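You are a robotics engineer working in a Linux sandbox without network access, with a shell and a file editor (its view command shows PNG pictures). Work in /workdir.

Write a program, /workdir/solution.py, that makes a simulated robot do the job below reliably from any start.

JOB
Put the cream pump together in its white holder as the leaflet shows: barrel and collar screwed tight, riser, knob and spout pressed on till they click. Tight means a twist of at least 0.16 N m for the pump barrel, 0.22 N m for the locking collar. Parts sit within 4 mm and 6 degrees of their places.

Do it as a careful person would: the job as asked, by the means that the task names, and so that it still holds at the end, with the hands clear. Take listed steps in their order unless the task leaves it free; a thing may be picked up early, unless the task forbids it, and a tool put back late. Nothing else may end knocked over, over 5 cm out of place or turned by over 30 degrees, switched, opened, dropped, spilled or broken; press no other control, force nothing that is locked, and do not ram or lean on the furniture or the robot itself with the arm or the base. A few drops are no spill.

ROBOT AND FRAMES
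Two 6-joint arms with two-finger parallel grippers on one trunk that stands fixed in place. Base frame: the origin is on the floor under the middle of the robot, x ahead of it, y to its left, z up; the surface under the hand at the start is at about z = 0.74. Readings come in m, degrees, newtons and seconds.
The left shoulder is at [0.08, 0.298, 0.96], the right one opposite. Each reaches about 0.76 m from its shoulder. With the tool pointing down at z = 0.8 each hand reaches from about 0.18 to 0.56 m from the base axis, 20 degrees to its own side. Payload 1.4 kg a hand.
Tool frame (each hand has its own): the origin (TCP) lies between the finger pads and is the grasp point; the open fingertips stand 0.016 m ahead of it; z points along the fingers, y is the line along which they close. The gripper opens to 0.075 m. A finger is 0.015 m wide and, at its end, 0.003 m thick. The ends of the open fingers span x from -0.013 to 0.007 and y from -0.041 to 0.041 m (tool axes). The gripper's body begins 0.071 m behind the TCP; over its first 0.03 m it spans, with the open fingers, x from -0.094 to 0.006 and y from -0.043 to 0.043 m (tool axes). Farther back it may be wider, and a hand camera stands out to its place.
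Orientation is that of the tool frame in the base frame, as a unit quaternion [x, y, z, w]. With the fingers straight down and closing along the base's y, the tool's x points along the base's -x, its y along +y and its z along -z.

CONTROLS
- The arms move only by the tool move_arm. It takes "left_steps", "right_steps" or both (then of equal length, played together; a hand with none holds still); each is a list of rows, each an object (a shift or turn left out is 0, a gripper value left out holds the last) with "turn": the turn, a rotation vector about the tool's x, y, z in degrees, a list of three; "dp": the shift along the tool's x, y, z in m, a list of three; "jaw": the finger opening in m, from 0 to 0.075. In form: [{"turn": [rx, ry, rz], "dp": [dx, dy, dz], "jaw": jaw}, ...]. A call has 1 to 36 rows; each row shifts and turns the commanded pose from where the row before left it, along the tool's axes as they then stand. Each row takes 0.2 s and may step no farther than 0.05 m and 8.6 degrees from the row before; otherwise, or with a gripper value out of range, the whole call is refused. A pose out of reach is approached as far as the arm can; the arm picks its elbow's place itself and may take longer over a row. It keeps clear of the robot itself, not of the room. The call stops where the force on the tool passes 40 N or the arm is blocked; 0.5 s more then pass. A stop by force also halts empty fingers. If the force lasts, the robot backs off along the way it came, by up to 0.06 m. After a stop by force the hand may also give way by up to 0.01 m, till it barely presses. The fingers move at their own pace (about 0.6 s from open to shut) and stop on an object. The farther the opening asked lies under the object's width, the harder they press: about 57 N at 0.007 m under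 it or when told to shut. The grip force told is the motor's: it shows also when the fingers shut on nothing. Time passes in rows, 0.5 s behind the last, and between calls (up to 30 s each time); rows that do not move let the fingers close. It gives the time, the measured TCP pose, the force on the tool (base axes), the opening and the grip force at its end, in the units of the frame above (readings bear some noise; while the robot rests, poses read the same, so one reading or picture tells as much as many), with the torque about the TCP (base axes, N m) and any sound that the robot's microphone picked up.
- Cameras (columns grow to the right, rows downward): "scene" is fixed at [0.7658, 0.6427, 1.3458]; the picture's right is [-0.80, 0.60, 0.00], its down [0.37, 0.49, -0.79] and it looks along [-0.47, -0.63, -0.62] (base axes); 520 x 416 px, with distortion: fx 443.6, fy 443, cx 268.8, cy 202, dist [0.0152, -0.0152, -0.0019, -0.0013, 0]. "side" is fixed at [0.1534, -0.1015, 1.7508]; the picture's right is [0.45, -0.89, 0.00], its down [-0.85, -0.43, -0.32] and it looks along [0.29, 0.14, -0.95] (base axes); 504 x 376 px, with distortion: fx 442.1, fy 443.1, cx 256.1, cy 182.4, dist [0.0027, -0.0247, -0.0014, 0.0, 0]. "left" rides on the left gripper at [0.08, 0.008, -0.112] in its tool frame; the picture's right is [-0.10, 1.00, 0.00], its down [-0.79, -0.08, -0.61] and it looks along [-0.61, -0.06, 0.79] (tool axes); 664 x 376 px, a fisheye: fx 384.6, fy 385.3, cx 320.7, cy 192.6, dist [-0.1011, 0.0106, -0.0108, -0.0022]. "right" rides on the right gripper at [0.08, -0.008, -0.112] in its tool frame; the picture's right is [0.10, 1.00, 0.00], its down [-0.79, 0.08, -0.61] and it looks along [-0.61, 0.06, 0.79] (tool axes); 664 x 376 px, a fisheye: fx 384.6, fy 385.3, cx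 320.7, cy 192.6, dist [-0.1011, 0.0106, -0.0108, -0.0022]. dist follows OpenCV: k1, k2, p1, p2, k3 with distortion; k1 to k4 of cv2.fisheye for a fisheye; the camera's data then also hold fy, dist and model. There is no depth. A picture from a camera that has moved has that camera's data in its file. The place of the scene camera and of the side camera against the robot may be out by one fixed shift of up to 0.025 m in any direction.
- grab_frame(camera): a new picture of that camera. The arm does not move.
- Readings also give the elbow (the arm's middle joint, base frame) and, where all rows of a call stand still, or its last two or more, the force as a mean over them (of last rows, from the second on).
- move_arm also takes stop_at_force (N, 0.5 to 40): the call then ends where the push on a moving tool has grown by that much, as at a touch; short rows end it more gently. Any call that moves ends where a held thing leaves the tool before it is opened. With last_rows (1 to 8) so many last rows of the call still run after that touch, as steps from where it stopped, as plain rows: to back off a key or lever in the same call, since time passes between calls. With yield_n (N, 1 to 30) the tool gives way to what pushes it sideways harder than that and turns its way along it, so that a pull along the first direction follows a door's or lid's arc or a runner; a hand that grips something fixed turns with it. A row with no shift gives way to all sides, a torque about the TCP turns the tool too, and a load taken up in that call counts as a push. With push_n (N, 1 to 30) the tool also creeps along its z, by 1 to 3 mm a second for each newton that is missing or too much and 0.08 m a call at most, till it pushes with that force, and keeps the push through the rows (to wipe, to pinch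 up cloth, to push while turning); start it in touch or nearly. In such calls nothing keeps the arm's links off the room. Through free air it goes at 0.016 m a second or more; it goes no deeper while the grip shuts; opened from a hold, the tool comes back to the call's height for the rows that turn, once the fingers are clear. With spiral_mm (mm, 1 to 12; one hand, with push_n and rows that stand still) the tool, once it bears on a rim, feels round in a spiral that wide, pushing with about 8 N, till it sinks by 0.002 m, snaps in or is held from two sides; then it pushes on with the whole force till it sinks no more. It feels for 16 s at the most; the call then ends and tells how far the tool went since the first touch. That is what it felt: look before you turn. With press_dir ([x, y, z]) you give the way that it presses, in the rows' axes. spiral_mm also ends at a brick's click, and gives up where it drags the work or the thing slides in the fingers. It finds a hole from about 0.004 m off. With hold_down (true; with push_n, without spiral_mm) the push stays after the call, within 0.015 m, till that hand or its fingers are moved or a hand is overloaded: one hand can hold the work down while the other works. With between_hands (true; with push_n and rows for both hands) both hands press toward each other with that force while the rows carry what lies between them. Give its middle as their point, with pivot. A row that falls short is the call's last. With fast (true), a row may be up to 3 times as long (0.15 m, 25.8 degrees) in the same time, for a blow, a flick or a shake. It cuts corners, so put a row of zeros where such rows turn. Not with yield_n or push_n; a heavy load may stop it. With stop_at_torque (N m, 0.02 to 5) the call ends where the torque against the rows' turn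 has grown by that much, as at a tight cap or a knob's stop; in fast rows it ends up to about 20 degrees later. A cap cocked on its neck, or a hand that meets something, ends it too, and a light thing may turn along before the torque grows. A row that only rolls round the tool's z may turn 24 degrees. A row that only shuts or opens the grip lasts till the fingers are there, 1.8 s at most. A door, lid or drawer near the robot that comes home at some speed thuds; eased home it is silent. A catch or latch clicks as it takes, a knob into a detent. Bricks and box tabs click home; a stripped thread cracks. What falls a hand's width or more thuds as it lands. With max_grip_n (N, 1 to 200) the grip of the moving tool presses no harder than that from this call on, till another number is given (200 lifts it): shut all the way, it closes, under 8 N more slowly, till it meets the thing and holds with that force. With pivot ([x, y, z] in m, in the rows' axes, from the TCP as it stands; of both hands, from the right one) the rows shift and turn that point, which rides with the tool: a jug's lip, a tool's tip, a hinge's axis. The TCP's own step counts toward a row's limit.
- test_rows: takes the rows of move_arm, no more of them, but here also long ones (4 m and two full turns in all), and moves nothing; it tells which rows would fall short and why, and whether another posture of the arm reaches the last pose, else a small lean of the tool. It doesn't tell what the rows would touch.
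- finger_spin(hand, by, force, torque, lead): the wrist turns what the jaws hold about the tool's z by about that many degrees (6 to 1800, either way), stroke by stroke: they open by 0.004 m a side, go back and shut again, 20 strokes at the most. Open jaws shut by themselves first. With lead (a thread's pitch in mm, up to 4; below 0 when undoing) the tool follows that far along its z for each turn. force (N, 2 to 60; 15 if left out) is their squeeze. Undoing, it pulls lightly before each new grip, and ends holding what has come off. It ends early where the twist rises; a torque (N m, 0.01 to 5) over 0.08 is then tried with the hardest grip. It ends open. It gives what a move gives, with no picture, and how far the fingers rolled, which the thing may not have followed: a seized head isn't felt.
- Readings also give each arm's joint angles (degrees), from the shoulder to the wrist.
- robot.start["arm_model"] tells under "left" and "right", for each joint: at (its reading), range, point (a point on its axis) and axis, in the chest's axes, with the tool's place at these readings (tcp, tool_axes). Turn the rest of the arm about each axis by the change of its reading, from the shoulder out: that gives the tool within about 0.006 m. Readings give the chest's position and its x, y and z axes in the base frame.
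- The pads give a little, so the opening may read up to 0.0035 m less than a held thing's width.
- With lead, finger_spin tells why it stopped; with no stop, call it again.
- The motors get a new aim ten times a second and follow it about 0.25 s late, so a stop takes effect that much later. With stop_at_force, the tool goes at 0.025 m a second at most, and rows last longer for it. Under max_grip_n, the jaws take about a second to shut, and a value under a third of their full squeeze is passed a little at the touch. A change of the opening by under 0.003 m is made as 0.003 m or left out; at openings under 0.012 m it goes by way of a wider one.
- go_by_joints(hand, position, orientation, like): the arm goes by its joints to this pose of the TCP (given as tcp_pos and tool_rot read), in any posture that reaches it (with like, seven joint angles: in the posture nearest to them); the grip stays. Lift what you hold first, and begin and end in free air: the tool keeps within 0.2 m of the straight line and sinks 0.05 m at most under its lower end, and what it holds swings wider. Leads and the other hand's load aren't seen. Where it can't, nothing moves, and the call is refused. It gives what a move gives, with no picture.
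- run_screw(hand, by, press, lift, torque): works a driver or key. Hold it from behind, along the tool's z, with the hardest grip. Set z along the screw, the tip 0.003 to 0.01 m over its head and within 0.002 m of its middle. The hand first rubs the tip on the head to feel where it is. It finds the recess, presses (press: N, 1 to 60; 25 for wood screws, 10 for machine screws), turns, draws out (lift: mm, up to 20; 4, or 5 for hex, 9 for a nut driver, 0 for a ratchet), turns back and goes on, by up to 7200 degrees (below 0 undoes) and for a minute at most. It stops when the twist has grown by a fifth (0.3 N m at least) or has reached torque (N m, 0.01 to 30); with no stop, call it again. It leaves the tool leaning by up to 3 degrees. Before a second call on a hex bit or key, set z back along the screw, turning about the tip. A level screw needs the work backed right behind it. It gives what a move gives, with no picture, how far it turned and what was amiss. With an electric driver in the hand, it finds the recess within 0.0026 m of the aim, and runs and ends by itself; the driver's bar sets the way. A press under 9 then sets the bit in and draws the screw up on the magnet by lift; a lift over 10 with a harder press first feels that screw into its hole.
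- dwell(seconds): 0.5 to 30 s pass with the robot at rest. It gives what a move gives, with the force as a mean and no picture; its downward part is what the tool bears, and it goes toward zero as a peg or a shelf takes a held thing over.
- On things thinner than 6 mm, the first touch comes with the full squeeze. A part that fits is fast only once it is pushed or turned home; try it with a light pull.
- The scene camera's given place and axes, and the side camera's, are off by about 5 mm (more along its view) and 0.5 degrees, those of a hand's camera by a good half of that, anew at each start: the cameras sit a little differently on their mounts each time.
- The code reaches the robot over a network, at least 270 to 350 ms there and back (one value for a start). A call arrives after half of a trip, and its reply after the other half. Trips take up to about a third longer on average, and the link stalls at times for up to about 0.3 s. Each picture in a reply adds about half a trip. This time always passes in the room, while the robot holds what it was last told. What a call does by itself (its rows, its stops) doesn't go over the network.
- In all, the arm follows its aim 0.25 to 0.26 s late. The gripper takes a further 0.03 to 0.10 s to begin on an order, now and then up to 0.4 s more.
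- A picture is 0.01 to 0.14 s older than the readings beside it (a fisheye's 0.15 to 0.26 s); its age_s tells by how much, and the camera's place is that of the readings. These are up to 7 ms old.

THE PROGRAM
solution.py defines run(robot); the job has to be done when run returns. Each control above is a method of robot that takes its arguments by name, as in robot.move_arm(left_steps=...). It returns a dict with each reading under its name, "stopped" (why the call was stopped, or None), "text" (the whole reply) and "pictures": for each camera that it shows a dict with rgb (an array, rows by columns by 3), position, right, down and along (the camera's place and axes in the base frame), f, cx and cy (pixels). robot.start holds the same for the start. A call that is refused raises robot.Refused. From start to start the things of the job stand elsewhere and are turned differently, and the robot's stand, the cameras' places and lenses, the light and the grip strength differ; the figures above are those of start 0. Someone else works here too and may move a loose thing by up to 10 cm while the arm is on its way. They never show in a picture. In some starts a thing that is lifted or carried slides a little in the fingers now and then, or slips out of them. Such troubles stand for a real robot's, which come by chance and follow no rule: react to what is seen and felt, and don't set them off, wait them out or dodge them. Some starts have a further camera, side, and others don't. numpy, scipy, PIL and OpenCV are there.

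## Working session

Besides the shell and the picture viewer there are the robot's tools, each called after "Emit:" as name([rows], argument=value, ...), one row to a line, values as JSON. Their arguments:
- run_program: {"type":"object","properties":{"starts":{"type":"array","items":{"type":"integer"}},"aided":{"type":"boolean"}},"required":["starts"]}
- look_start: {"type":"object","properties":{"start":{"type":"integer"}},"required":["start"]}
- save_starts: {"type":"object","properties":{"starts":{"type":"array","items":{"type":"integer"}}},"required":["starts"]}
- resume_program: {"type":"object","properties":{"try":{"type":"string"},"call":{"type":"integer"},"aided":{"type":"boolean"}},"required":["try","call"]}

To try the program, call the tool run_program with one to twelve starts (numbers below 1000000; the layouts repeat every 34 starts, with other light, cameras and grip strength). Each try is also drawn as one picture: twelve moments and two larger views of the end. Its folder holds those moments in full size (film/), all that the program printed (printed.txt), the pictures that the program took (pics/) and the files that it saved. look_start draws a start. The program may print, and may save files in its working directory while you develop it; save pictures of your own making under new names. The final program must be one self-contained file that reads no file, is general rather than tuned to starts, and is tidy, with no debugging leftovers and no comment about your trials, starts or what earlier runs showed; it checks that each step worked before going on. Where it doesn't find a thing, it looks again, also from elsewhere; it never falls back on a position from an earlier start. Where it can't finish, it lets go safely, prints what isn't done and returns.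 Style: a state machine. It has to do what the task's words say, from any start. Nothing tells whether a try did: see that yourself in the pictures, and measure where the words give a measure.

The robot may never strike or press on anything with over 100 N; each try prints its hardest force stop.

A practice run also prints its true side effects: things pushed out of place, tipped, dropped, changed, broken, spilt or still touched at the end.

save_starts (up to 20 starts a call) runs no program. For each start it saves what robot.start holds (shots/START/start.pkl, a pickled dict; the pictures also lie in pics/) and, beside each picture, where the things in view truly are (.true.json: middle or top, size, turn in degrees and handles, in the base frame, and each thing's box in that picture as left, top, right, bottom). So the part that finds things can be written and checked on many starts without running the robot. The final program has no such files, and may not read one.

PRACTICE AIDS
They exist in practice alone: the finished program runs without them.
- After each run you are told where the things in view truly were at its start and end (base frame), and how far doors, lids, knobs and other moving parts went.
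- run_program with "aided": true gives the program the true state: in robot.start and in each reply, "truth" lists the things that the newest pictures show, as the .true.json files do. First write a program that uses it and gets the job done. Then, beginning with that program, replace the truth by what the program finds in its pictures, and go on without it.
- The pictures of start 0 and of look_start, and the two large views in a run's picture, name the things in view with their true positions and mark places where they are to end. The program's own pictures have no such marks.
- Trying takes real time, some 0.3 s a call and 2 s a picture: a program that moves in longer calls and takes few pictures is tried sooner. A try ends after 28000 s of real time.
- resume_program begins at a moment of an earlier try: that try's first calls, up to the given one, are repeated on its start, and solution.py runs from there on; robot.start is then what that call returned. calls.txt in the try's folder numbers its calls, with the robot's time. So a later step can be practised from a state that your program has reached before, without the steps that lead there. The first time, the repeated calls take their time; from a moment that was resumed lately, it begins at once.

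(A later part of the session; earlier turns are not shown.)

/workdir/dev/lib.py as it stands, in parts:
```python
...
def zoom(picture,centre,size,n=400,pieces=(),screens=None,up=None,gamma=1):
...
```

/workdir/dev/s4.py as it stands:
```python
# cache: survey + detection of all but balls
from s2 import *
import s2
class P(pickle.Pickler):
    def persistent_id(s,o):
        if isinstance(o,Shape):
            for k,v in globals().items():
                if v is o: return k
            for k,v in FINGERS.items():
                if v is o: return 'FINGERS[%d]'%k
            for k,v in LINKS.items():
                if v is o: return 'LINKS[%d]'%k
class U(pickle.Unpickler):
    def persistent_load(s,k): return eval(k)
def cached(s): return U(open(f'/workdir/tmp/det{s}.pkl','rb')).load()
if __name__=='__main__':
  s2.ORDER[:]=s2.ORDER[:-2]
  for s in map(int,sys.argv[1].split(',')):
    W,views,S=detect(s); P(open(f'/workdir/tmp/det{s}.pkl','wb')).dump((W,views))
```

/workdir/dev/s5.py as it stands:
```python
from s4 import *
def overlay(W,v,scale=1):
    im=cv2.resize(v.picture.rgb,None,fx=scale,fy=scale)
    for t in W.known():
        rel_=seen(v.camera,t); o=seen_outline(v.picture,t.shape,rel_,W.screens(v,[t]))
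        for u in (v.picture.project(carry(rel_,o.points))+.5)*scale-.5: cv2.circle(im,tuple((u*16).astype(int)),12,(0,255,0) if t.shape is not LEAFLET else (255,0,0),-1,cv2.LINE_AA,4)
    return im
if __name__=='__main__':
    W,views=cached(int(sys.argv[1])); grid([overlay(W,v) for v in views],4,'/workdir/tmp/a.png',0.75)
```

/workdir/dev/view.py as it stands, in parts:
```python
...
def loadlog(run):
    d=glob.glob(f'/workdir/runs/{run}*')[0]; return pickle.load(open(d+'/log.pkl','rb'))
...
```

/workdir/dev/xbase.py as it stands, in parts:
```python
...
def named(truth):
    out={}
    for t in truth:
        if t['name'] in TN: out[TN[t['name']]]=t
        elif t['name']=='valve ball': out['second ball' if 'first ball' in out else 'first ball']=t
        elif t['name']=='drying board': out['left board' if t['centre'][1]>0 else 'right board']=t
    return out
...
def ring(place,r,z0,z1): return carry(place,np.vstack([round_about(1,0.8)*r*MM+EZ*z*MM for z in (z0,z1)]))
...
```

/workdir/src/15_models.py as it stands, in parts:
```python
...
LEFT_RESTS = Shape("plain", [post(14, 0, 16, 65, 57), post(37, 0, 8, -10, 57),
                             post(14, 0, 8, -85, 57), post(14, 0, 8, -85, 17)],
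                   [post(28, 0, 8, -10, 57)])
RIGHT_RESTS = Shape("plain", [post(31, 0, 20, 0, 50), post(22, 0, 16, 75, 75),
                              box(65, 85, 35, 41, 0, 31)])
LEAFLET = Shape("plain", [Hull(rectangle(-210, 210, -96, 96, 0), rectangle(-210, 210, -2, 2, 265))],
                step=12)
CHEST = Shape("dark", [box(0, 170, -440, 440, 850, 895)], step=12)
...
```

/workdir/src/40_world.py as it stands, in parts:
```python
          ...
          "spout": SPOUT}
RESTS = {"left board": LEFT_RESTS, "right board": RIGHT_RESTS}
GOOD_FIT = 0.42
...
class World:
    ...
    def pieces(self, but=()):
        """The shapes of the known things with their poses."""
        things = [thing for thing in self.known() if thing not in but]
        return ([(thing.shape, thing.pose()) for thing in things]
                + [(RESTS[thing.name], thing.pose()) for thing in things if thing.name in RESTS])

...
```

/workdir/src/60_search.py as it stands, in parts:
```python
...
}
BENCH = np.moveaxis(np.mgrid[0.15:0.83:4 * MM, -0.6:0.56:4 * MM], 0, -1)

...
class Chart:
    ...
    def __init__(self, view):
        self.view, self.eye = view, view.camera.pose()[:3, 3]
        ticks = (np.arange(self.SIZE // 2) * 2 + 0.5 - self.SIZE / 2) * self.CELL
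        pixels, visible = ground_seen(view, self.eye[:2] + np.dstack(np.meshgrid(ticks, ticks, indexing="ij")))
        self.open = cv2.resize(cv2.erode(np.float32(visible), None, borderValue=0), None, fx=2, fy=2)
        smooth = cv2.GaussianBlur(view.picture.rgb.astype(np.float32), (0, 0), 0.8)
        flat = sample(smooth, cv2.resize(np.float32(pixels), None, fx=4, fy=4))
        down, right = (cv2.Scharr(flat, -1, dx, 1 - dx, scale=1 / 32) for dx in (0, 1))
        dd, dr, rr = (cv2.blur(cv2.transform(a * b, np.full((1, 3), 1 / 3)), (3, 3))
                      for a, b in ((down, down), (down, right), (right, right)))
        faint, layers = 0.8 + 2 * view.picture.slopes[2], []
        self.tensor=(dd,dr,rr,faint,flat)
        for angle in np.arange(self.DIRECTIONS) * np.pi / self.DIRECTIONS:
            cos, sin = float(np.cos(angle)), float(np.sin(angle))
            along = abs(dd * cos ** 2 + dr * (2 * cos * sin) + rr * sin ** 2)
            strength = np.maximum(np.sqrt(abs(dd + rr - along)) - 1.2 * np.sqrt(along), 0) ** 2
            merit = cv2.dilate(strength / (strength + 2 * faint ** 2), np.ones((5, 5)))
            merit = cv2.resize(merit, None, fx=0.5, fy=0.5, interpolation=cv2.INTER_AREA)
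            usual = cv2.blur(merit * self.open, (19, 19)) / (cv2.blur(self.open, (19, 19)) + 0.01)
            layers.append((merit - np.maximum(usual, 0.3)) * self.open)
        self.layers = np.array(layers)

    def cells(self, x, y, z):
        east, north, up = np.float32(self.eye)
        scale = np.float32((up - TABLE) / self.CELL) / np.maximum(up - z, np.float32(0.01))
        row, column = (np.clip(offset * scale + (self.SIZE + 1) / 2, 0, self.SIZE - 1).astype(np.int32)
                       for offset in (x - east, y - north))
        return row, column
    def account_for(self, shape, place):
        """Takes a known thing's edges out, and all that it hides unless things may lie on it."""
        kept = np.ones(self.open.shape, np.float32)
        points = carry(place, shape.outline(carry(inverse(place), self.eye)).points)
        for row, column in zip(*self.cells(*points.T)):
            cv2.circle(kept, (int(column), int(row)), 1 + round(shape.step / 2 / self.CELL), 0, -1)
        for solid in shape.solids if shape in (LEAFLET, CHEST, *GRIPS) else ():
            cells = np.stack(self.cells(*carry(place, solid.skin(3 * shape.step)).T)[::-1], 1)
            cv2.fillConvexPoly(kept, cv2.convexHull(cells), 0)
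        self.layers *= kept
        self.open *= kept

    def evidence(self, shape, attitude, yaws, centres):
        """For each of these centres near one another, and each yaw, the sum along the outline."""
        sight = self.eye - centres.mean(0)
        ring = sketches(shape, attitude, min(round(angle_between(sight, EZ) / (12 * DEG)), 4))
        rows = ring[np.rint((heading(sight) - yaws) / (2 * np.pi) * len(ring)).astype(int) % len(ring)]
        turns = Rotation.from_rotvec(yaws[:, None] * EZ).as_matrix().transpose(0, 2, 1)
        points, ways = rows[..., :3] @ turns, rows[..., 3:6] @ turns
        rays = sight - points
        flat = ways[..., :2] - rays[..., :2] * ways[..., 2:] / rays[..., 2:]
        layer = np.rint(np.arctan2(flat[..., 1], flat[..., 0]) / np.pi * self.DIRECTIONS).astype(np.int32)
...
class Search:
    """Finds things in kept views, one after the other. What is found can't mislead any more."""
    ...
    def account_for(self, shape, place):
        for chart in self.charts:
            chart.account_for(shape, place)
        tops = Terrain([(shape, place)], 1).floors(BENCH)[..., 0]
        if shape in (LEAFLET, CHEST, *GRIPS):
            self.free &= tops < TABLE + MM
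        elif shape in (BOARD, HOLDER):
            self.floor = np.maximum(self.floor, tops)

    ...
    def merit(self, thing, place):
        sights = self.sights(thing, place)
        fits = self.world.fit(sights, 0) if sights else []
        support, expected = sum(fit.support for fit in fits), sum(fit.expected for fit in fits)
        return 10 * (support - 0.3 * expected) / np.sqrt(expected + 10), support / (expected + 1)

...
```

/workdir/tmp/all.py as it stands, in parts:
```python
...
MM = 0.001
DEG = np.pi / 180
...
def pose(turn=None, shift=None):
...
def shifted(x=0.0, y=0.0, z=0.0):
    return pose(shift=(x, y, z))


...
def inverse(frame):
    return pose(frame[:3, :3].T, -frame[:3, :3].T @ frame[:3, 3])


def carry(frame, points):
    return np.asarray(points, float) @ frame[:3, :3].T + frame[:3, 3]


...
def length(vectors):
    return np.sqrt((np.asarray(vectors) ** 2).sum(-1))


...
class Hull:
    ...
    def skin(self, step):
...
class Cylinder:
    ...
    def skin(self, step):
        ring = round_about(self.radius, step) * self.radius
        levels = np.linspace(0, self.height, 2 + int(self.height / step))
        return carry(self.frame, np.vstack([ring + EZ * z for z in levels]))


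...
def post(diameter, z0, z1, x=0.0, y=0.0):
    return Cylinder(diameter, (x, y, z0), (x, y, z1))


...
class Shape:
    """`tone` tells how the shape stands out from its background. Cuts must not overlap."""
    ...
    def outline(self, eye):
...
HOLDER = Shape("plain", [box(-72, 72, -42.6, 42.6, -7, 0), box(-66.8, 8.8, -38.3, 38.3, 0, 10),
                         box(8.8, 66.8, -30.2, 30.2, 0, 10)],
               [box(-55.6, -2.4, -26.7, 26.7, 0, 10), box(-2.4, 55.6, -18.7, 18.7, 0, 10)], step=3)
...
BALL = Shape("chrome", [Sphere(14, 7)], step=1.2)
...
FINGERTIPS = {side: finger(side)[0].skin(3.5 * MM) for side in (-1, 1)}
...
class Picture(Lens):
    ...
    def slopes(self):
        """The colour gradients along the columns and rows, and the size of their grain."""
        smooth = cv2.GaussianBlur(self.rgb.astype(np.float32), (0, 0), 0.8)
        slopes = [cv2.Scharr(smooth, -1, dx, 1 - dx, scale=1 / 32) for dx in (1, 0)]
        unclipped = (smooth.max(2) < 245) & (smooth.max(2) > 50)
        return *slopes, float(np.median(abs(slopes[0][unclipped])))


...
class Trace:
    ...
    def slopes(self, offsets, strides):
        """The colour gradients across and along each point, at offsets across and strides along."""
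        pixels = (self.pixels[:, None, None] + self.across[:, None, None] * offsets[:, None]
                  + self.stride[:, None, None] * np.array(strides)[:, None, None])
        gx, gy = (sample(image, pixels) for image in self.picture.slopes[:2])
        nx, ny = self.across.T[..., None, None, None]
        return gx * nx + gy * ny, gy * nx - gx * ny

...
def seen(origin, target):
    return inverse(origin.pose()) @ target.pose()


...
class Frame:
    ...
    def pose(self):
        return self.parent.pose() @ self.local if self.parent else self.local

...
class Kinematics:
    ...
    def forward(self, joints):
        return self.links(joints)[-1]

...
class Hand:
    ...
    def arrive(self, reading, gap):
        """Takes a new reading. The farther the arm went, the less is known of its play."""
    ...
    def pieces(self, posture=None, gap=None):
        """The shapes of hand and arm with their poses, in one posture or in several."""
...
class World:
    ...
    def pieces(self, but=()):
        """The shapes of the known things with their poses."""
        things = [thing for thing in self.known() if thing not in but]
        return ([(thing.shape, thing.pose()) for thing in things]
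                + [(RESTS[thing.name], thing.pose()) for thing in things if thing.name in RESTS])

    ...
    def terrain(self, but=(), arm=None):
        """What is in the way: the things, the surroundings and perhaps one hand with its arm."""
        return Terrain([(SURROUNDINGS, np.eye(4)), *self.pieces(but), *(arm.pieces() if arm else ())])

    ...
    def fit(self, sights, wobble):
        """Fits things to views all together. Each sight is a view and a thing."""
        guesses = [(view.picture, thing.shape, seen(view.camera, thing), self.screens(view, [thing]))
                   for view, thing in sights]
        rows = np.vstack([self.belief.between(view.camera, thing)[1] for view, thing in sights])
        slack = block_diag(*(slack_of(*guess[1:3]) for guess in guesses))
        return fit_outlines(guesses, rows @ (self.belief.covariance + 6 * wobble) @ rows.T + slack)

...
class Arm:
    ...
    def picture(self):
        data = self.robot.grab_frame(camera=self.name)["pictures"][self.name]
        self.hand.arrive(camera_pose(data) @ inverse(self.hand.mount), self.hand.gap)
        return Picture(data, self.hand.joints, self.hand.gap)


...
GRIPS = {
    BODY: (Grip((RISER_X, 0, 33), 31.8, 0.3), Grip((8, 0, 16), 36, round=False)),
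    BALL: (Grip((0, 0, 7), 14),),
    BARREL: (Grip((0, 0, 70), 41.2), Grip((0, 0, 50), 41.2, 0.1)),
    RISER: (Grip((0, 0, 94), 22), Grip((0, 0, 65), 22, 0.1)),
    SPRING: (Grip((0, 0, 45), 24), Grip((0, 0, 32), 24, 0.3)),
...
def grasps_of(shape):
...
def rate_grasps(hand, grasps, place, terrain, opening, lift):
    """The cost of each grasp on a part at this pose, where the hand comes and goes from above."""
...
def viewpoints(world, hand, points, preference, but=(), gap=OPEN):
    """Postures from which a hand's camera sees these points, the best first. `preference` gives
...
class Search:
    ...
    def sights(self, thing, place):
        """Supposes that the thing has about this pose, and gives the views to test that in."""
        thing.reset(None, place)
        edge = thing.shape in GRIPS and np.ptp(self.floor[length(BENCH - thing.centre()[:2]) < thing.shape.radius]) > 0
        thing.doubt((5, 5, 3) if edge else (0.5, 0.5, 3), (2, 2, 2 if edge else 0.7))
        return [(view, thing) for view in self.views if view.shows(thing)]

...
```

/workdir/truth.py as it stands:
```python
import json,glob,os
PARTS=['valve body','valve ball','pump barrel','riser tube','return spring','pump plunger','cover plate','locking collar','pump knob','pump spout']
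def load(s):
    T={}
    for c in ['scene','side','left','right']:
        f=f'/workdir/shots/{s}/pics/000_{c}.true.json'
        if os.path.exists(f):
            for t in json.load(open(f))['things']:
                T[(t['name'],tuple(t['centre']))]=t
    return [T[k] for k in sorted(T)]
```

View /workdir/tmp/a.png

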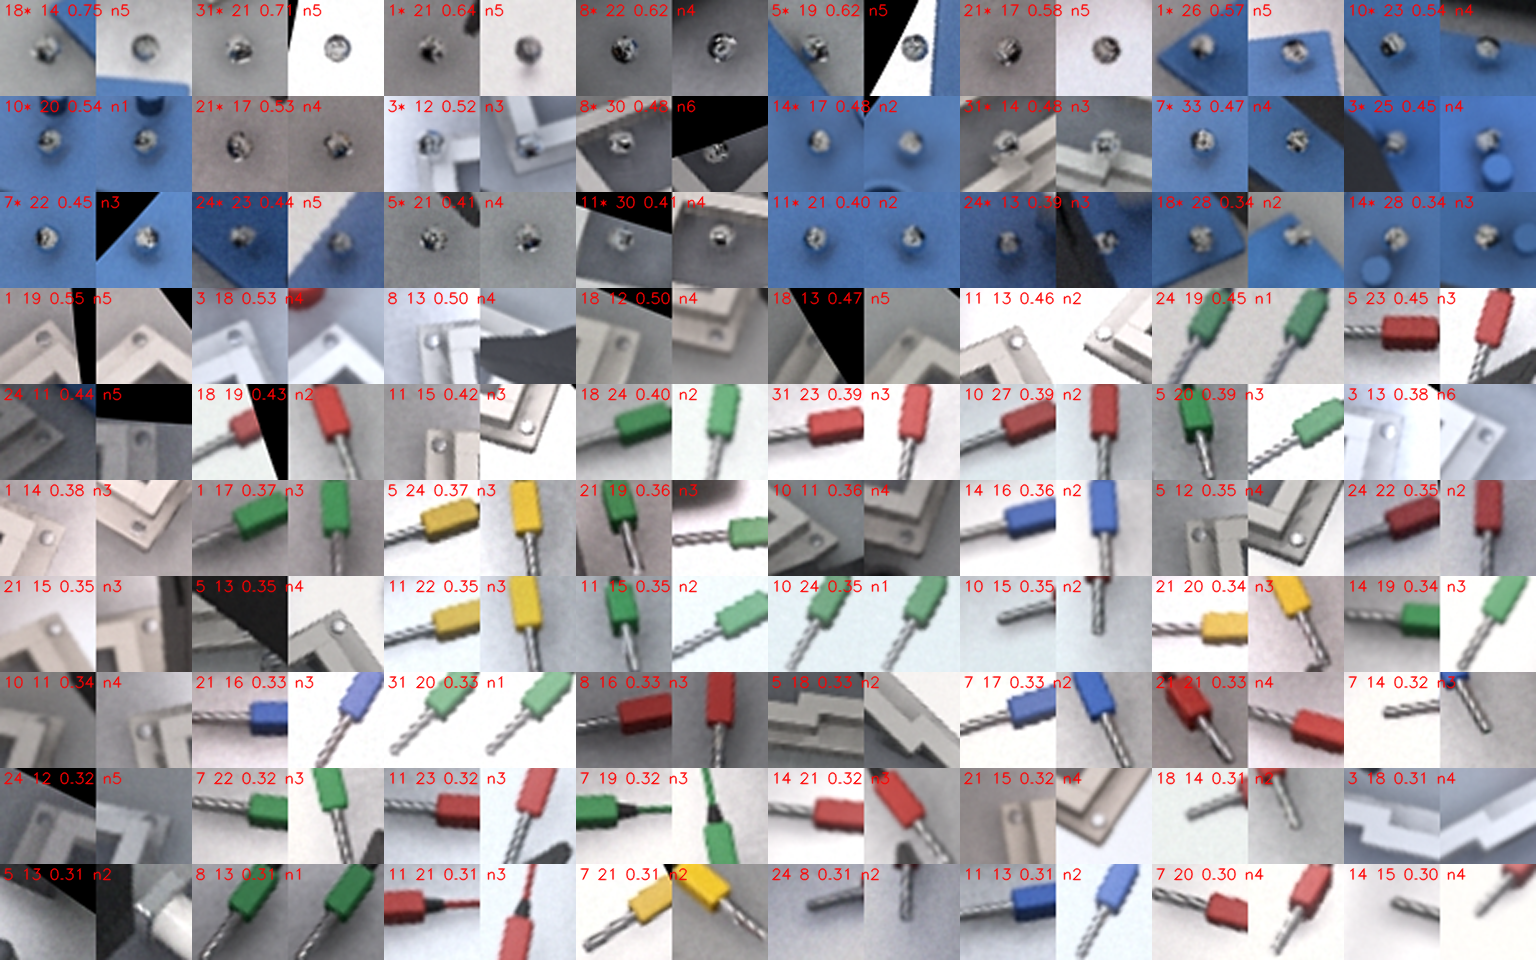

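```bash
cd /workdir && python - <<'E'
p='src/60_search.py'; s=open(p).read()
s=s.replace('''        self.tensor=(dd,dr,rr,faint,flat)
''','')
s=s.replace('''        self.layers = np.array(layers)

''','''        self.layers = np.array(layers)
        dd, dr, rr = (cv2.blur(product, (3, 3)) for product in (dd, dr, rr))
        crossed = np.maximum(0.45 * (dd + rr) - 0.55 * np.hypot(dd - rr, 2 * dr), 0)
        glitter = crossed / (crossed + 2 * faint ** 2) * (flat[..., 2] < 1.4 * flat[..., 0] + 10)
        self.glitter = cv2.resize(glitter, None, fx=0.5, fy=0.5, interpolation=cv2.INTER_AREA) * self.open

''')
s=s.replace('''        kept = np.ones(self.open.shape, np.float32)
        points = carry(place, shape.outline(carry(inverse(place), self.eye)).points)
        for row, column in zip(*self.cells(*points.T)):
            cv2.circle(kept, (int(column), int(row)), 1 + round(shape.step / 2 / self.CELL), 0, -1)
        for solid in shape.solids if shape in (LEAFLET, CHEST, *GRIPS) else ():
            cells = np.stack(self.cells(*carry(place, solid.skin(3 * shape.step)).T)[::-1], 1)
            cv2.fillConvexPoly(kept, cv2.convexHull(cells), 0)
        self.layers *= kept
        self.open *= kept
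''','''        kept = np.ones(self.open.shape, np.float32)
        for solid in shape.solids if shape in COVERING else ():
            cells = np.stack(self.cells(*carry(place, solid.skin(3 * shape.step)).T)[::-1], 1)
            cv2.fillConvexPoly(kept, cv2.convexHull(cells), 0)
        self.glitter *= cv2.erode(kept, None)
        points = carry(place, shape.outline(carry(inverse(place), self.eye)).points)
        for row, column in zip(*self.cells(*points.T)):
            cv2.circle(kept, (int(column), int(row)), 1 + round(shape.step / 2 / self.CELL), 0, -1)
        self.layers *= kept
        self.open *= kept

    def sparkle(self):
        """A ball mirrors the room, so it has edges in all directions, and there are none round it."""
        distance = np.hypot(*np.mgrid[-10:11, -10:11]) * self.CELL
        within, near, around = (np.float32(zone / zone.sum()) for zone in
                                (distance < 5.5 * MM, distance < 14 * MM, abs(distance - 15 * MM) < 4.5 * MM))
        edges = np.maximum(self.layers.max(0), 0)
        return cv2.filter2D(self.glitter, -1, within - near) - 0.6 * cv2.filter2D(edges, -1, around)
''')
s=s.replace("if shape in (LEAFLET, CHEST, *GRIPS):","if shape in COVERING:")
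s=s.replace("BENCH = np.moveaxis","COVERING = LEAFLET, CHEST, SCREWS, *GRIPS       # nothing is sought on these\nBENCH = np.moveaxis")
s=s.replace("self.open = cv2.resize(cv2.erode(np.float32(visible), None, borderValue=0), None, fx=2, fy=2)","self.seen = cv2.resize(cv2.erode(np.float32(visible), None, borderValue=0), None, fx=2, fy=2)\n        self.open = self.seen.copy()")
open(p,'w').write(s)
p='src/15_models.py'; s=open(p).read()
s=s.replace('LEAFLET = Shape(','SCREWS = Shape("plain", [post(8, -1, 0.5, 66, y) for y in (-36.6, 36.6)])\nLEAFLET = Shape(')
open(p,'w').write(s)
p='src/40_world.py'; s=open(p).read()
s=s.replace('RESTS = {"left board": LEFT_RESTS, "right board": RIGHT_RESTS}','FITTINGS = {"left board": LEFT_RESTS, "right board": RIGHT_RESTS, "holder": SCREWS}').replace("(RESTS[","(FITTINGS[").replace("in RESTS","in FITTINGS")
open(p,'w').write(s)
E
cd dev; cat > s7.py <<'E'
from s4 import *
for s in map(int,sys.argv[1].split(',')):
    W,views=cached(s); T=named(load(s)); S=Search(W,views); num=den=0
    for ch in S.charts:
        cells=ch.cells(BENCH[...,0],BENCH[...,1],S.floor+0.008); op=cv2.erode(ch.seen,np.ones((5,5)))
        num=num+(ch.sparkle()*op)[cells]; den=den+op[cells]
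    sc=num/(den+1)*S.free; ball=W.things['first ball']; out=[]
    for k in range(6):
        i=np.unravel_index(sc.argmax(),sc.shape); e=min(length(BENCH[i]-T[m]['centre'][:2]) for m in ('first ball','second ball'))
        m=S.merit(ball,shifted(*BENCH[i],S.floor[i]))
        out.append('%s%.0f/%.2f%s'%('*' if e<0.009 else '',sc[i]*100,m[1],'' if e<0.009 or k>2 else (BENCH[i]*1e3).round().astype(int))); sc[length(BENCH-BENCH[i])<0.014]=0
    print(s,' '.join(out))
E
(python s7.py 1,3,5,7,8,10 a > ../tmp/d1.txt 2>&1 &) ; sleep 3; python s7.py 11,14,18,21,24,31 b > ../tmp/d2.txt 2>&1; sleep 6; cat ../tmp/d1.txt ../tmp/d2.txt
```

```text
1 *21/0.57 *15/0.64 11/0.28[382 560] 10/0.37 9/0.08 9/0.27
3 *19/0.52 *17/0.45 14/0.15[454  40] 13/0.31 9/0.08 9/0.18
5 *20/0.62 *19/0.41 15/0.37[326 532] 14/0.33 14/0.45 13/0.39
7 *28/0.47 14/0.30[ 526 -112] 13/0.33[426 532] *13/0.41 11/0.32 10/0.07
8 *28/0.48 *17/0.62 14/0.18[354 -60] 12/0.13 10/0.19 10/0.26
10 20/0.39[286 560] 14/0.35[202 560] *13/0.54 *11/0.54 9/0.09 8/0.09
11 *28/0.41 13/0.29[ 354 -112] *13/0.40 12/0.32 12/0.35 12/0.14
14 *23/0.34 14/0.24[374 528] 14/0.17[ 474 -112] 13/0.24 12/0.34 12/0.25
18 *24/0.34 14/0.43[334 560] 13/0.40[254 560] 11/0.25 *7/0.75 7/0.31
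21 17/0.26[ 422 -160] 13/0.27[326 512] *12/0.53 11/0.32 11/0.34 11/0.27
24 *18/0.44 15/0.35[286 560] 11/0.21[410   4] 10/0.23 8/0.45 7/0.24
31 *17/0.48 15/0.43[198 512] 13/0.39[282 512] *13/0.71 11/0.11 10/0.29
```

```bash
cd /workdir/dev; cat > s7.py <<'E'
from s4 import *
def feats(v,centre):
    im=zoom(v.picture,centre,0.048,48,up=v.camera.pose()[2,:3]).astype(np.float32)
    return im
rows=[]
for s in map(int,sys.argv[1].split(',')):
    W,views=cached(s); T=named(load(s)); S=Search(W,views); num=den=0
    for ch in S.charts:
        cells=ch.cells(BENCH[...,0],BENCH[...,1],S.floor+0.008); op=cv2.erode(ch.seen,np.ones((5,5)))
        num=num+(ch.sparkle()*op)[cells]; den=den+op[cells]
    sc=num/(den+1)*S.free*np.where(BENCH[...,1]>W.things['left board'].pose()[1,3]+0.26,0.4,1); ball=W.things['first ball']; out=[]
    for k in range(12):
        i=np.unravel_index(sc.argmax(),sc.shape); e=min(length(BENCH[i]-T[m]['centre'][:2]) for m in ('first ball','second ball'))
        place=shifted(*BENCH[i],S.floor[i]); sights=S.sights(ball,place); fits=W.fit(sights,0) if sights else []
        crops=[feats(v,carry(f.relative,BALL.centre)) for (v,_),f in zip(sights,fits) if f.expected>2]
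        sh=sum(f.support for f in fits)/(sum(f.expected for f in fits)+1)
        rows.append(dict(s=s,true=bool(e<0.009),sc=sc[i],xy=BENCH[i],share=sh,crops=crops,grain=np.mean([v.picture.slopes[2] for v in views])))
        out.append('%s%.0f/%.2f'%('*' if e<0.009 else '',sc[i]*100,sh)); sc[length(BENCH-BENCH[i])<0.014]=0
    print(s,' '.join(out))
pickle.dump(rows,open('/workdir/tmp/balls%s.pkl'%sys.argv[2],'wb'))
E
(python s7.py 1,3,5,7,8,10 a > ../tmp/d1.txt 2>&1 &) ; sleep 3; python s7.py 11,14,18,21,24,31 b > ../tmp/d2.txt 2>&1; sleep 6; cat ../tmp/d1.txt ../tmp/d2.txt
cat > s8.py <<'E'
from lib import *
R=sum((pickle.load(open('/workdir/tmp/balls%s.pkl'%k,'rb')) for k in 'ab'),[])
d=np.hypot(*(np.mgrid[:48,:48]-24))
def F(im,grain):
    inner=im[d<6]; ring=im[(d>9)&(d<15)]
    # distance of each inner colour to the nearest few ring colours
    D=length(inner[:,None]-ring[None])/3**.5; near=np.sort(D,1)[:,len(ring)//8]
    odd=(near**2/(near**2+(0.08*ring.mean()+2)**2)).mean()
    g=inner.mean(1); sd=g.std()/(g.mean()+10)
    sat=(np.ptp(inner,axis=1)/(inner.max(1)+10)); 
    return odd,sd,np.median(sat)
for r in R: r['f']=np.mean([F(c,r['grain']) for c in r['crops']],0) if r['crops'] else np.zeros(3)
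for t in (True,False):
    A=np.array([[r['sc'],r['share'],*r['f']] for r in R if r['true']==t and r['crops']]); print(t,len(A)); print(np.percentile(A,[0,10,50,90,97,100],axis=0).round(2).T)
for s in sorted({r['s'] for r in R}):
    Q=sorted(((r['share']*r['f'][0]*100,r['true']) for r in R if r['s']==s),reverse=True); print(s,' '.join('%s%.0f'%('*'*t,q) for q,t in Q[:5]),end=' | ')
E
python s8.py
```

```text
1 *21/0.57 *15/0.64 9/0.08 9/0.27 8/0.24 8/0.08 7/0.13 7/0.31 7/0.10 6/0.19 5/0.26 4/0.28
3 *19/0.52 *17/0.45 14/0.15 13/0.31 9/0.08 9/0.18 8/0.23 6/0.10 5/0.31 4/0.12 4/0.29 4/0.11
5 *20/0.62 *19/0.41 14/0.33 9/0.11 7/0.15 7/0.12 7/0.28 6/0.11 6/0.37 5/0.23 5/0.45 5/0.39
7 *28/0.47 14/0.30 *13/0.41 10/0.07 10/0.12 8/0.13 8/0.24 7/0.29 7/0.10 7/0.42 6/0.15 6/0.16
8 *28/0.48 *17/0.62 14/0.18 12/0.13 10/0.26 9/0.20 8/0.10 6/0.29 6/0.35 5/0.12 5/0.10 4/0.19
10 *13/0.54 *11/0.54 9/0.09 8/0.09 8/0.39 7/0.15 7/0.14 6/0.35 6/0.17 5/0.24 5/0.35 5/0.24
11 *28/0.41 13/0.29 *13/0.40 12/0.14 9/0.13 8/0.16 8/0.13 8/0.17 8/0.10 7/0.16 5/0.20 5/0.14
14 *23/0.34 14/0.17 9/0.24 9/0.11 *8/0.48 8/0.17 7/0.10 6/0.08 6/0.24 6/0.15 6/0.15 5/0.33
18 *24/0.34 11/0.25 *7/0.75 7/0.23 7/0.18 7/0.15 6/0.13 6/0.19 6/0.09 6/0.12 6/0.11 5/0.43
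21 17/0.26 *12/0.53 11/0.32 8/0.05 8/0.09 *6/0.58 6/0.14 6/0.26 6/0.08 5/0.27 5/0.10 4/0.34
24 *18/0.44 11/0.21 10/0.23 7/0.24 7/0.06 6/0.35 6/0.09 6/0.22 *5/0.38 5/0.13 4/0.34 4/0.16
31 *17/0.48 *13/0.71 10/0.15 8/0.26 8/0.10 7/0.16 7/0.30 6/0.43 6/0.10 5/0.23 5/0.39 5/0.12
True 24
[[0.05 0.08 0.17 0.27 0.28 0.28]
 [0.34 0.39 0.48 0.63 0.72 0.75]
 [0.52 0.58 0.75 0.82 0.83 0.84]
 [0.24 0.25 0.29 0.36 0.39 0.42]
 [0.03 0.04 0.07 0.17 0.21 0.23]]
False 119
[[0.04 0.05 0.07 0.11 0.14 0.17]
 [0.05 0.09 0.17 0.34 0.4  0.45]
 [0.2  0.24 0.36 0.55 0.66 0.75]
 [0.1  0.12 0.25 0.4  0.42 0.46]
 [0.   0.03 0.06 0.17 0.49 0.63]]
1 *46 *45 18 10 9 | 3 *31 *28 9 7 7 | 5 *45 *26 26 25 23 | 7 *38 *31 16 9 8 | 8 *41 *30 9 9 8 | 10 *45 *40 26 24 20 | 11 *33 *24 11 6 6 | 14 *38 *27 15 12 9 | 18 *61 32 *26 7 7 | 21 *45 *32 19 16 13 | 24 *32 *30 24 8 8 | 31 *60 25 *25 21 8 | 
```

```bash
cd /workdir
cd dev && python - <<'E'
from s4 import *
W,views=cached(11); T=W.things
for h in W.hands.values(): h.arrive(h.nominal.forward(np.array([10*h.side,-12,108,66,0,0])*DEG),0.075)
t=time.time(); ter=W.terrain(); print('terrain',time.time()-t)
t=time.time(); ter2=W.terrain(arm=W.hands['left']); print('terrain arm',time.time()-t)
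for n in ('barrel','body','cover','spout','collar'):
    t=time.time(); g=grasps_of(T[n].shape); t1=time.time(); r=rate_grasps(W.hands['left'],g,T[n].pose(),ter,0.012,0.03); print(n,len(g),'%.2f %.2f'%(t1-t,time.time()-t1),np.isfinite(r).sum())
print([len(s.skin) for s,_ in W.hands['left'].pieces()],len(FINGERTIPS[1]))
t=time.time(); viewpoints(W,W.hands['left'],carry(T['holder'].pose(),HOLDER.skin[::30]),lambda v:0*v[:,0]); print('viewpoints',time.time()-t)
E
ls ../runs | tail -20; grep -n "" ../runs/029_start0/printed.txt | head -60 | cut -c1-170
```

```text
terrain 0.16597986221313477
terrain arm 0.15748071670532227
barrel 5184 0.07 0.01 9
body 2808 0.04 0.02 8
cover 648 0.01 0.00 0
spout 2592 0.03 0.00 0
collar 2592 0.03 0.00 0
[142, 234, 552, 552, 72, 96, 170] 282
viewpoints 0.6615564823150635
023_start0
024_start0
025_start0
026_start0
027_start0
028_start0
029_start0
030_start1
030_start10
030_start11
030_start14
030_start18
030_start21
030_start24
030_start3
030_start31
030_start5
030_start7
030_start8
replay
1:3 lowered [-0.2 -0.3  0.   2.  -0.4  2. ] [0.5 1.8 2.4]
2:4   press [ 0.1 -0.2  0.   1.   0.1  1.5] strain [1.1 2.7 3.9] F [-5.3, -3.4, 3.3]
3:5   press [ 0.  -0.1 -0.   1.2  0.4  0.8] strain [1.6 4.3 5.2] F [-6.5, -4.8, 4.3]
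4:6   press [-0.  -0.2 -0.   1.  -0.4  0.7] strain [3.  5.4 7.1] F [1.5, 1.5, 9.8]
5:7   press [ 0.  -0.1  0.   0.6 -0.4  0.6] strain [4.1 6.1 8.9] F [2.3, 1.8, 9.2]
6:8   press [-0.  -0.1  0.   0.7  0.1  0.2] strain [ 4.7  7.3 10.4] F [-4.4, -4.0, 7.5]
7:9   press [ 0.1 -0.1  0.   0.4 -0.4 -0.1] strain [ 6.   8.1 12.1] F [0.6, 0.2, 11.1]
8:10   press [-0.1 -0.  -0.   0.8 -0.8 -0.7] strain [ 7.5  9.2 13.4] F [-4.3, -3.8, 9.8]
9:11   press [-0.1 -0.4  0.   0.8  0.2 -0.8] strain [ 7.8 10.4 15.2] F [-6.2, -4.6, 8.1]
10:12   press [-0.1 -0.4 -0.   1.1 -0.1 -1.1] strain [ 8.9 11.7 16.7] F [0.1, -0.5, 13.7]
11:13   press [-0.  -0.3  0.   1.2  0.4 -1.3] strain [ 9.5 13.3 18.4] F [-0.9, -1.0, 15.1]
12:14   press [-0.  -0.2 -0.   1.  -0.  -1.8] strain [10.6 14.5 19.7] F [0.1, -0.3, 15.7]
13:15   press [ 0.   0.  -0.   0.7 -0.8 -2. ] strain [12.3 15.4 21.4] F [-2.8, 0.2, 15.9]
14:16   press [ 0.  -0.1 -0.   0.3 -0.8 -2.5] strain [13.6 15.9 22.7] F [-6.2, -3.6, 15.8]
15:17   press [-0.   0.1  0.   0.5 -1.6 -2.7] strain [15.8 16.7 24.3] F [-6.8, -5.5, 16.3]
16:18   > move_arm None heard: snap
17:18   press [-0.2 -0.1 -0.   0.4 -0.6 -3.8] strain [16.7 17.6 25. ] F [-6.5, -3.9, 16.7]
18:22     r ['0.57/5', '0.53/50'] [-0.04  0.11 66.15]
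19:23    truth valve body [0.489, 0.002, 0.768] -90.0 0 [0.748, 0.789]
20:23    truth pump knob [0.489, 0.031, 0.91] 149.0 0 [0.898, 0.922]
21:24 SNAP knob
22:24 spout cost 1.2 right tilt 30 [ 0.  0. 17.] [36. 36. 75. 44. 17. 32.]
23:38     r ['0.41/17', '0.54/73'] [  4.12  -2.1  142.78]
24:39     l ['0.58/33', '0.72/39'] [  4.09  -1.49 142.46]
25:45     r ['0.42/17', '0.53/74'] [  0.54   1.16 124.47]
26:46     l ['0.55/22', '0.72/38'] [  0.51   1.43 124.31]
27:48     r ['0.43/16', '0.54/73'] [  1.03   0.39 123.43]
28:49     l ['0.55/19', '0.73/38'] [  1.04   0.54 123.41]
29:52     r ['0.46/18', '0.52/74'] [  0.27   0.44 125.77]
30:53     l ['0.58/24', '0.66/38'] [  0.33   0.4  125.85]
31:53    truth pump spout [0.465, -0.034, 0.915] -90.0 0 [0.901, 0.929]
32:53 SNAP spout_hover
33:56     peck 0 [0. 0.] [ 0.1 -0.   0.2 -0.4 -0.6 11.7] [-0.7  0.4  2.4]
34:57     peck 1 [-0.33  0.3 ] [ 0.1  0.   0.  -0.  -0.1 11.2] [-0.5 -0.3  1.9]
35:58     peck 2 [ 0.06 -0.63] [ 0.1 -0.   0.2  0.3 -1.1 11.5] [-0.5 -0.2  2.2]
36:59     peck 3 [0.47 0.62] [ 0.3  0.1  0.1 -0.1  0.4 12.4] [-0.4  0.5  3.2]
37:60     peck 4 [-0.89 -0.16] [ 0.2  0.1  0.1 -1.1  0.1 10.9] [0.2 0.1 1.7]
38:62     peck 0 [0. 0.] [ 0.3  0.1  0.1  0.   0.2 10.3] [ 0.  -0.1  3.7]
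39:63     peck 1 [-0.33  0.3 ] [ 0.3  0.1  0.2 -1.1  0.5 11.1] [0.  0.7 4.5]
40:64     peck 2 [ 0.06 -0.63] [ 0.1 -0.   0.2 -0.7 -1.1  8. ] [-0.5  0.8  1.3]
41:66 lowered [ 0.2  0.   0.  -0.5 -0.7  1.8] [-0.2  0.6  1.1]
42:67   press [ 0.1  0.1  0.1  0.4 -0.2  1. ] strain [0.6 0.2 1.9] F [-6.5, -3.6, -0.7]
43:68   press [-0.  -0.1  0.   0.5  0.   0.7] strain [1.4 0.1 3.1] F [-5.7, -4.4, -0.1]
44:69   press [-0.2 -0.1  0.1 -0.8 -0.7  0.3] strain [1.6 1.3 4.1] F [-8.1, -5.7, 1.5]
45:70   press [-0.1 -0.1  0.1 -0.3 -0.1  0.2] strain [2.4 1.6 5.6] F [2.1, 3.0, 5.3]
46:71   press [ 0.2  0.  -0.1 -0.   0.2 -0.2] strain [3.3 1.7 6.7] F [3.9, 3.8, 8.3]
47:72   press [ 0.1  0.  -0.1  0.3  0.4 -0.2] strain [4.4 1.6 8.2] F [0.8, -0.8, 6.5]
48:73   press [-0.  -0.1  0.1 -0.5 -0.2 -0.8] strain [4.9 2.4 9.1] F [-5.1, -3.8, 6.0]
49:74   press [-0.3 -0.2 -0.   0.2  0.1 -0.7] strain [ 6.   2.3 10.6] F [-6.5, -5.2, 4.9]
50:75   press [-0.  -0.   0.2 -0.1 -0.1 -1.3] strain [ 6.6  2.7 11.5] F [2.7, 2.0, 12.7]
51:76   press [ 0.2  0.2  0.1  0.2 -0.2 -1.5] strain [ 7.2  2.7 12.8] F [1.0, 1.5, 13.2]
52:77   press [-0.1  0.   0.1 -0.1 -0.3 -1.8] strain [ 7.8  3.1 13.9] F [-5.5, -4.5, 10.4]
53:78   press [-0.1  0.   0.1 -0.  -0.3 -2.2] strain [ 8.4  3.4 15. ] F [-4.2, -2.4, 14.1]
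54:79   press [-0.   0.1 -0.1  0.4 -0.1 -2.7] strain [ 9.2  3.2 16. ] F [-6.7, -5.0, 14.4]
55:80   press [-0.1 -0.1  0.1 -0.4 -0.4 -3.1] strain [ 9.7  4.  17. ] F [-5.7, -3.8, 16.8]
56:81   press [-0.1 -0.1  0.1  0.4  0.  -3.1] strain [10.7  3.7 18.5] F [-4.7, -3.6, 17.5]
57:82   > move_arm None heard: snap
58:82   press [-0.1 -0.3  0.1  0.6 -0.3 -4.4] strain [11.2  3.6 18.6] F [-5.3, -4.1, 17.5]
59:86     r ['0.53/5', '0.68/45'] [ -0.22  -0.   107.98]
60:87    truth valve body [0.489, 0.002, 0.768] -90.0 0 [0.748, 0.789]
```

```bash
cd /workdir/dev && cat refine.py t26.py; python - <<'E'
from view import *
L=loadlog('028')
print([(e[1],e[2][0],round(e[6],2),round(e[7])) for e in L if e[0]=='fit' and e[3]=='knob' and length(e[5][:3,3])<0.26])
E
```

```text
from lib import *
from scipy.spatial import cKDTree
def refine(make,p0,sig,views,groups,reaches=(6,5,4,3,2.5,2,2,2),verbose=True):
    """make(p)->dict key->Shape; views: dict(p,key,rel(fn of group twist),g,screens); groups: g->(sigma6)"""
    p=np.array(p0,float); sig=np.broadcast_to(np.array(sig,float),p.shape); G=list(groups); X={g:np.zeros(6) for g in G}; k=len(p)
    for reach in reaches:
        S=make(p); Sp=[make(p+0.25*np.eye(k)[j]) for j in range(k)]
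        n=k+6*len(G); A=np.zeros((n,n)); b=np.zeros(n); tot=[0,0,0]
        A[:k,:k]=np.diag(1/sig**2); b[:k]=(p0-p)/sig**2
        for i,g in enumerate(G):
            sl=slice(k+6*i,k+6*i+6); A[sl,sl]=np.diag(1/groups[g]**2); b[sl]=-X[g]/groups[g]**2
        for v in views:
            sh=S[v['key']]; rel=v['rel'](X[v['g']]); scr=v['screens'](S,X[v['g']]) if callable(v['screens']) else v['screens']
            o=seen_outline(v['p'],sh,rel,scr)
            if 'keep' in v: o=o[v['keep'](o)]
            if len(o)<8: continue
            t=Trace(v['p'],sh,o,rel); t.search(reach); blur=reach/2.5
            sh_=t.affinity(np.zeros((1,6)),blur)[0]**2; sh_/=sh_.sum(-1,keepdims=True)+0.05; w=sh_.sum(-1); r=(sh_*t.offsets).sum(-1)/(w+1e-9); w=w*t.weights/max(blur,.7)**2
            J=np.zeros((len(o),k+6)); eye=inverse(rel)[:3,3]; rate=t.jacobian[:,3:]
            for j in range(k):
                q=Sp[j][v['key']].outline(eye); d,ix=cKDTree(np.c_[q.points,q.normals*0.004]).query(np.c_[o.points,o.normals*0.004])
                dd=q.points[ix]-o.points; dd-=q.ways[ix]*(dd*q.ways[ix]).sum(1)[:,None]
                J[:,j]=np.where(length(dd)<0.0006,(dd*rate).sum(1)/0.25,0)
            D=np.array([to_twist(inverse(rel)@v['rel'](X[v['g']]+1e-5*e))/1e-5 for e in np.eye(6)]).T
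            J[:,k:]=t.jacobian@D; i=G.index(v['g']); ix=np.r_[:k,k+6*i:k+6*i+6]
            A[np.ix_(ix,ix)]+=(J.T*w)@J; b[ix]+=(J.T*w)@r; tot[0]+=t.support(np.zeros((1,6)))[0]; tot[1]+=t.weights.sum()
            v['share']=t.support(np.zeros((1,6)))[0]/t.weights.sum()
        d=np.linalg.solve(A,b); p+=d[:k]
        for i,g in enumerate(G): X[g]+=d[k+6*i:k+6*i+6]
    if verbose: print('share %.3f'%(tot[0]/tot[1]),'\n p ',p.round(2),'\n sd',np.sqrt(np.diag(np.linalg.inv(A))[:k]).round(2))
    return p,X
from refine import *
from view import loadlog,picture_at
V,P=pickle.load(open('/workdir/tmp/views0.pkl','rb'))
def S(*a,**k): return {0:Shape(*a,**k)}
make=lambda p:S('plain',[box(-60+p[8],60+p[8],-p[0],p[0],p[1],p[2]),box(-60+p[8],60+p[8],-p[0],p[7]-p[0],0,p[1]),box(-60+p[8],60+p[8],p[0]-p[7],p[0],0,p[1])],[post(p[3],p[1],p[2],-29),post(p[4],p[1],p[2],p[6])])
p0=[28,10,13,35,24,-29,35,3,0.5]; sig=[.2,.5,.2,1,1,.01,.5,.7,1]
views=[];groups={}; sh=make(np.array(p0,float))[0]
for v in V:
    rel=inverse(v['C'])@P['cover']; c=carry(rel,sh.centre)
    if c[2]>0 and length(c)<0.26 and v['p'].shows(v['p'].project(c),30):
        if len(seen_outline(v['p'],sh,rel,v['screens']['cover']))<0.5*len(sh.outline(inverse(rel)[:3,3])): continue
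        views.append(dict(p=v['p'],key=0,g=v['id'],rel=lambda x,rel=rel:rel@from_twist(x),screens=v['screens']['cover'],up=v['C'][2,:3])); groups[v['id']]=spread(0.5,1.0)
L=loadlog('027')
for e in L:
    if e[0]=='fit' and e[3]=='cover' and e[1] in (2,4,6,10,14,15,21,22):
        hand=inverse(e[8])@e[10]; scr=[(PALM,hand)]+[(FINGERS[s],hand@shifted(y=s*e[9]/2)) for s in (-1,1)]
        g=('027',e[1]); views.append(dict(p=picture_at(L,e[1]),key=0,g=g,rel=lambda x,rel=e[5]:rel@from_twist(x),screens=scr,up=e[8][2,:3])); groups[g]=spread(1.5,2.0)
print(len(views))
p,X=refine(make,np.array(p0,float),sig,views,groups,(8,6,5,4,3,2.5,2,2,2))
for v in views: print(v['g'],'%.2f'%v['share'],(X[v['g']]/spread(1,1)).round(1))
sh=make(p)[0]; ims=[]
for v in views[-8:]:
    rel=v['rel'](X[v['g']]); ims.append(zoom(v['p'],carry(rel,sh.centre),0.13,480,[(sh,rel)],v['screens'],v['up'],1))
grid(ims,4,'/workdir/tmp/a.png',1)
[(214, 'r', np.float64(0.6), 48), (216, 'r', np.float64(0.39), 52), (216, 'r', np.float64(0.39), 52), (218, 'r', np.float64(0.27), 53), (218, 'r', np.float64(0.27), 53), (222, 'r', np.float64(0.36), 49), (226, 'r', np.float64(0.35), 49), (227, 'l', np.float64(0.35), 23), (233, 'r', np.float64(0.32), 49), (234, 'l', np.float64(0.42), 20)]
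```

```bash
cd /workdir/dev && python view.py 028 214p,216p,218p,226p,227p,234p,227,218 knob 0.06
```

```text
(no output)
```

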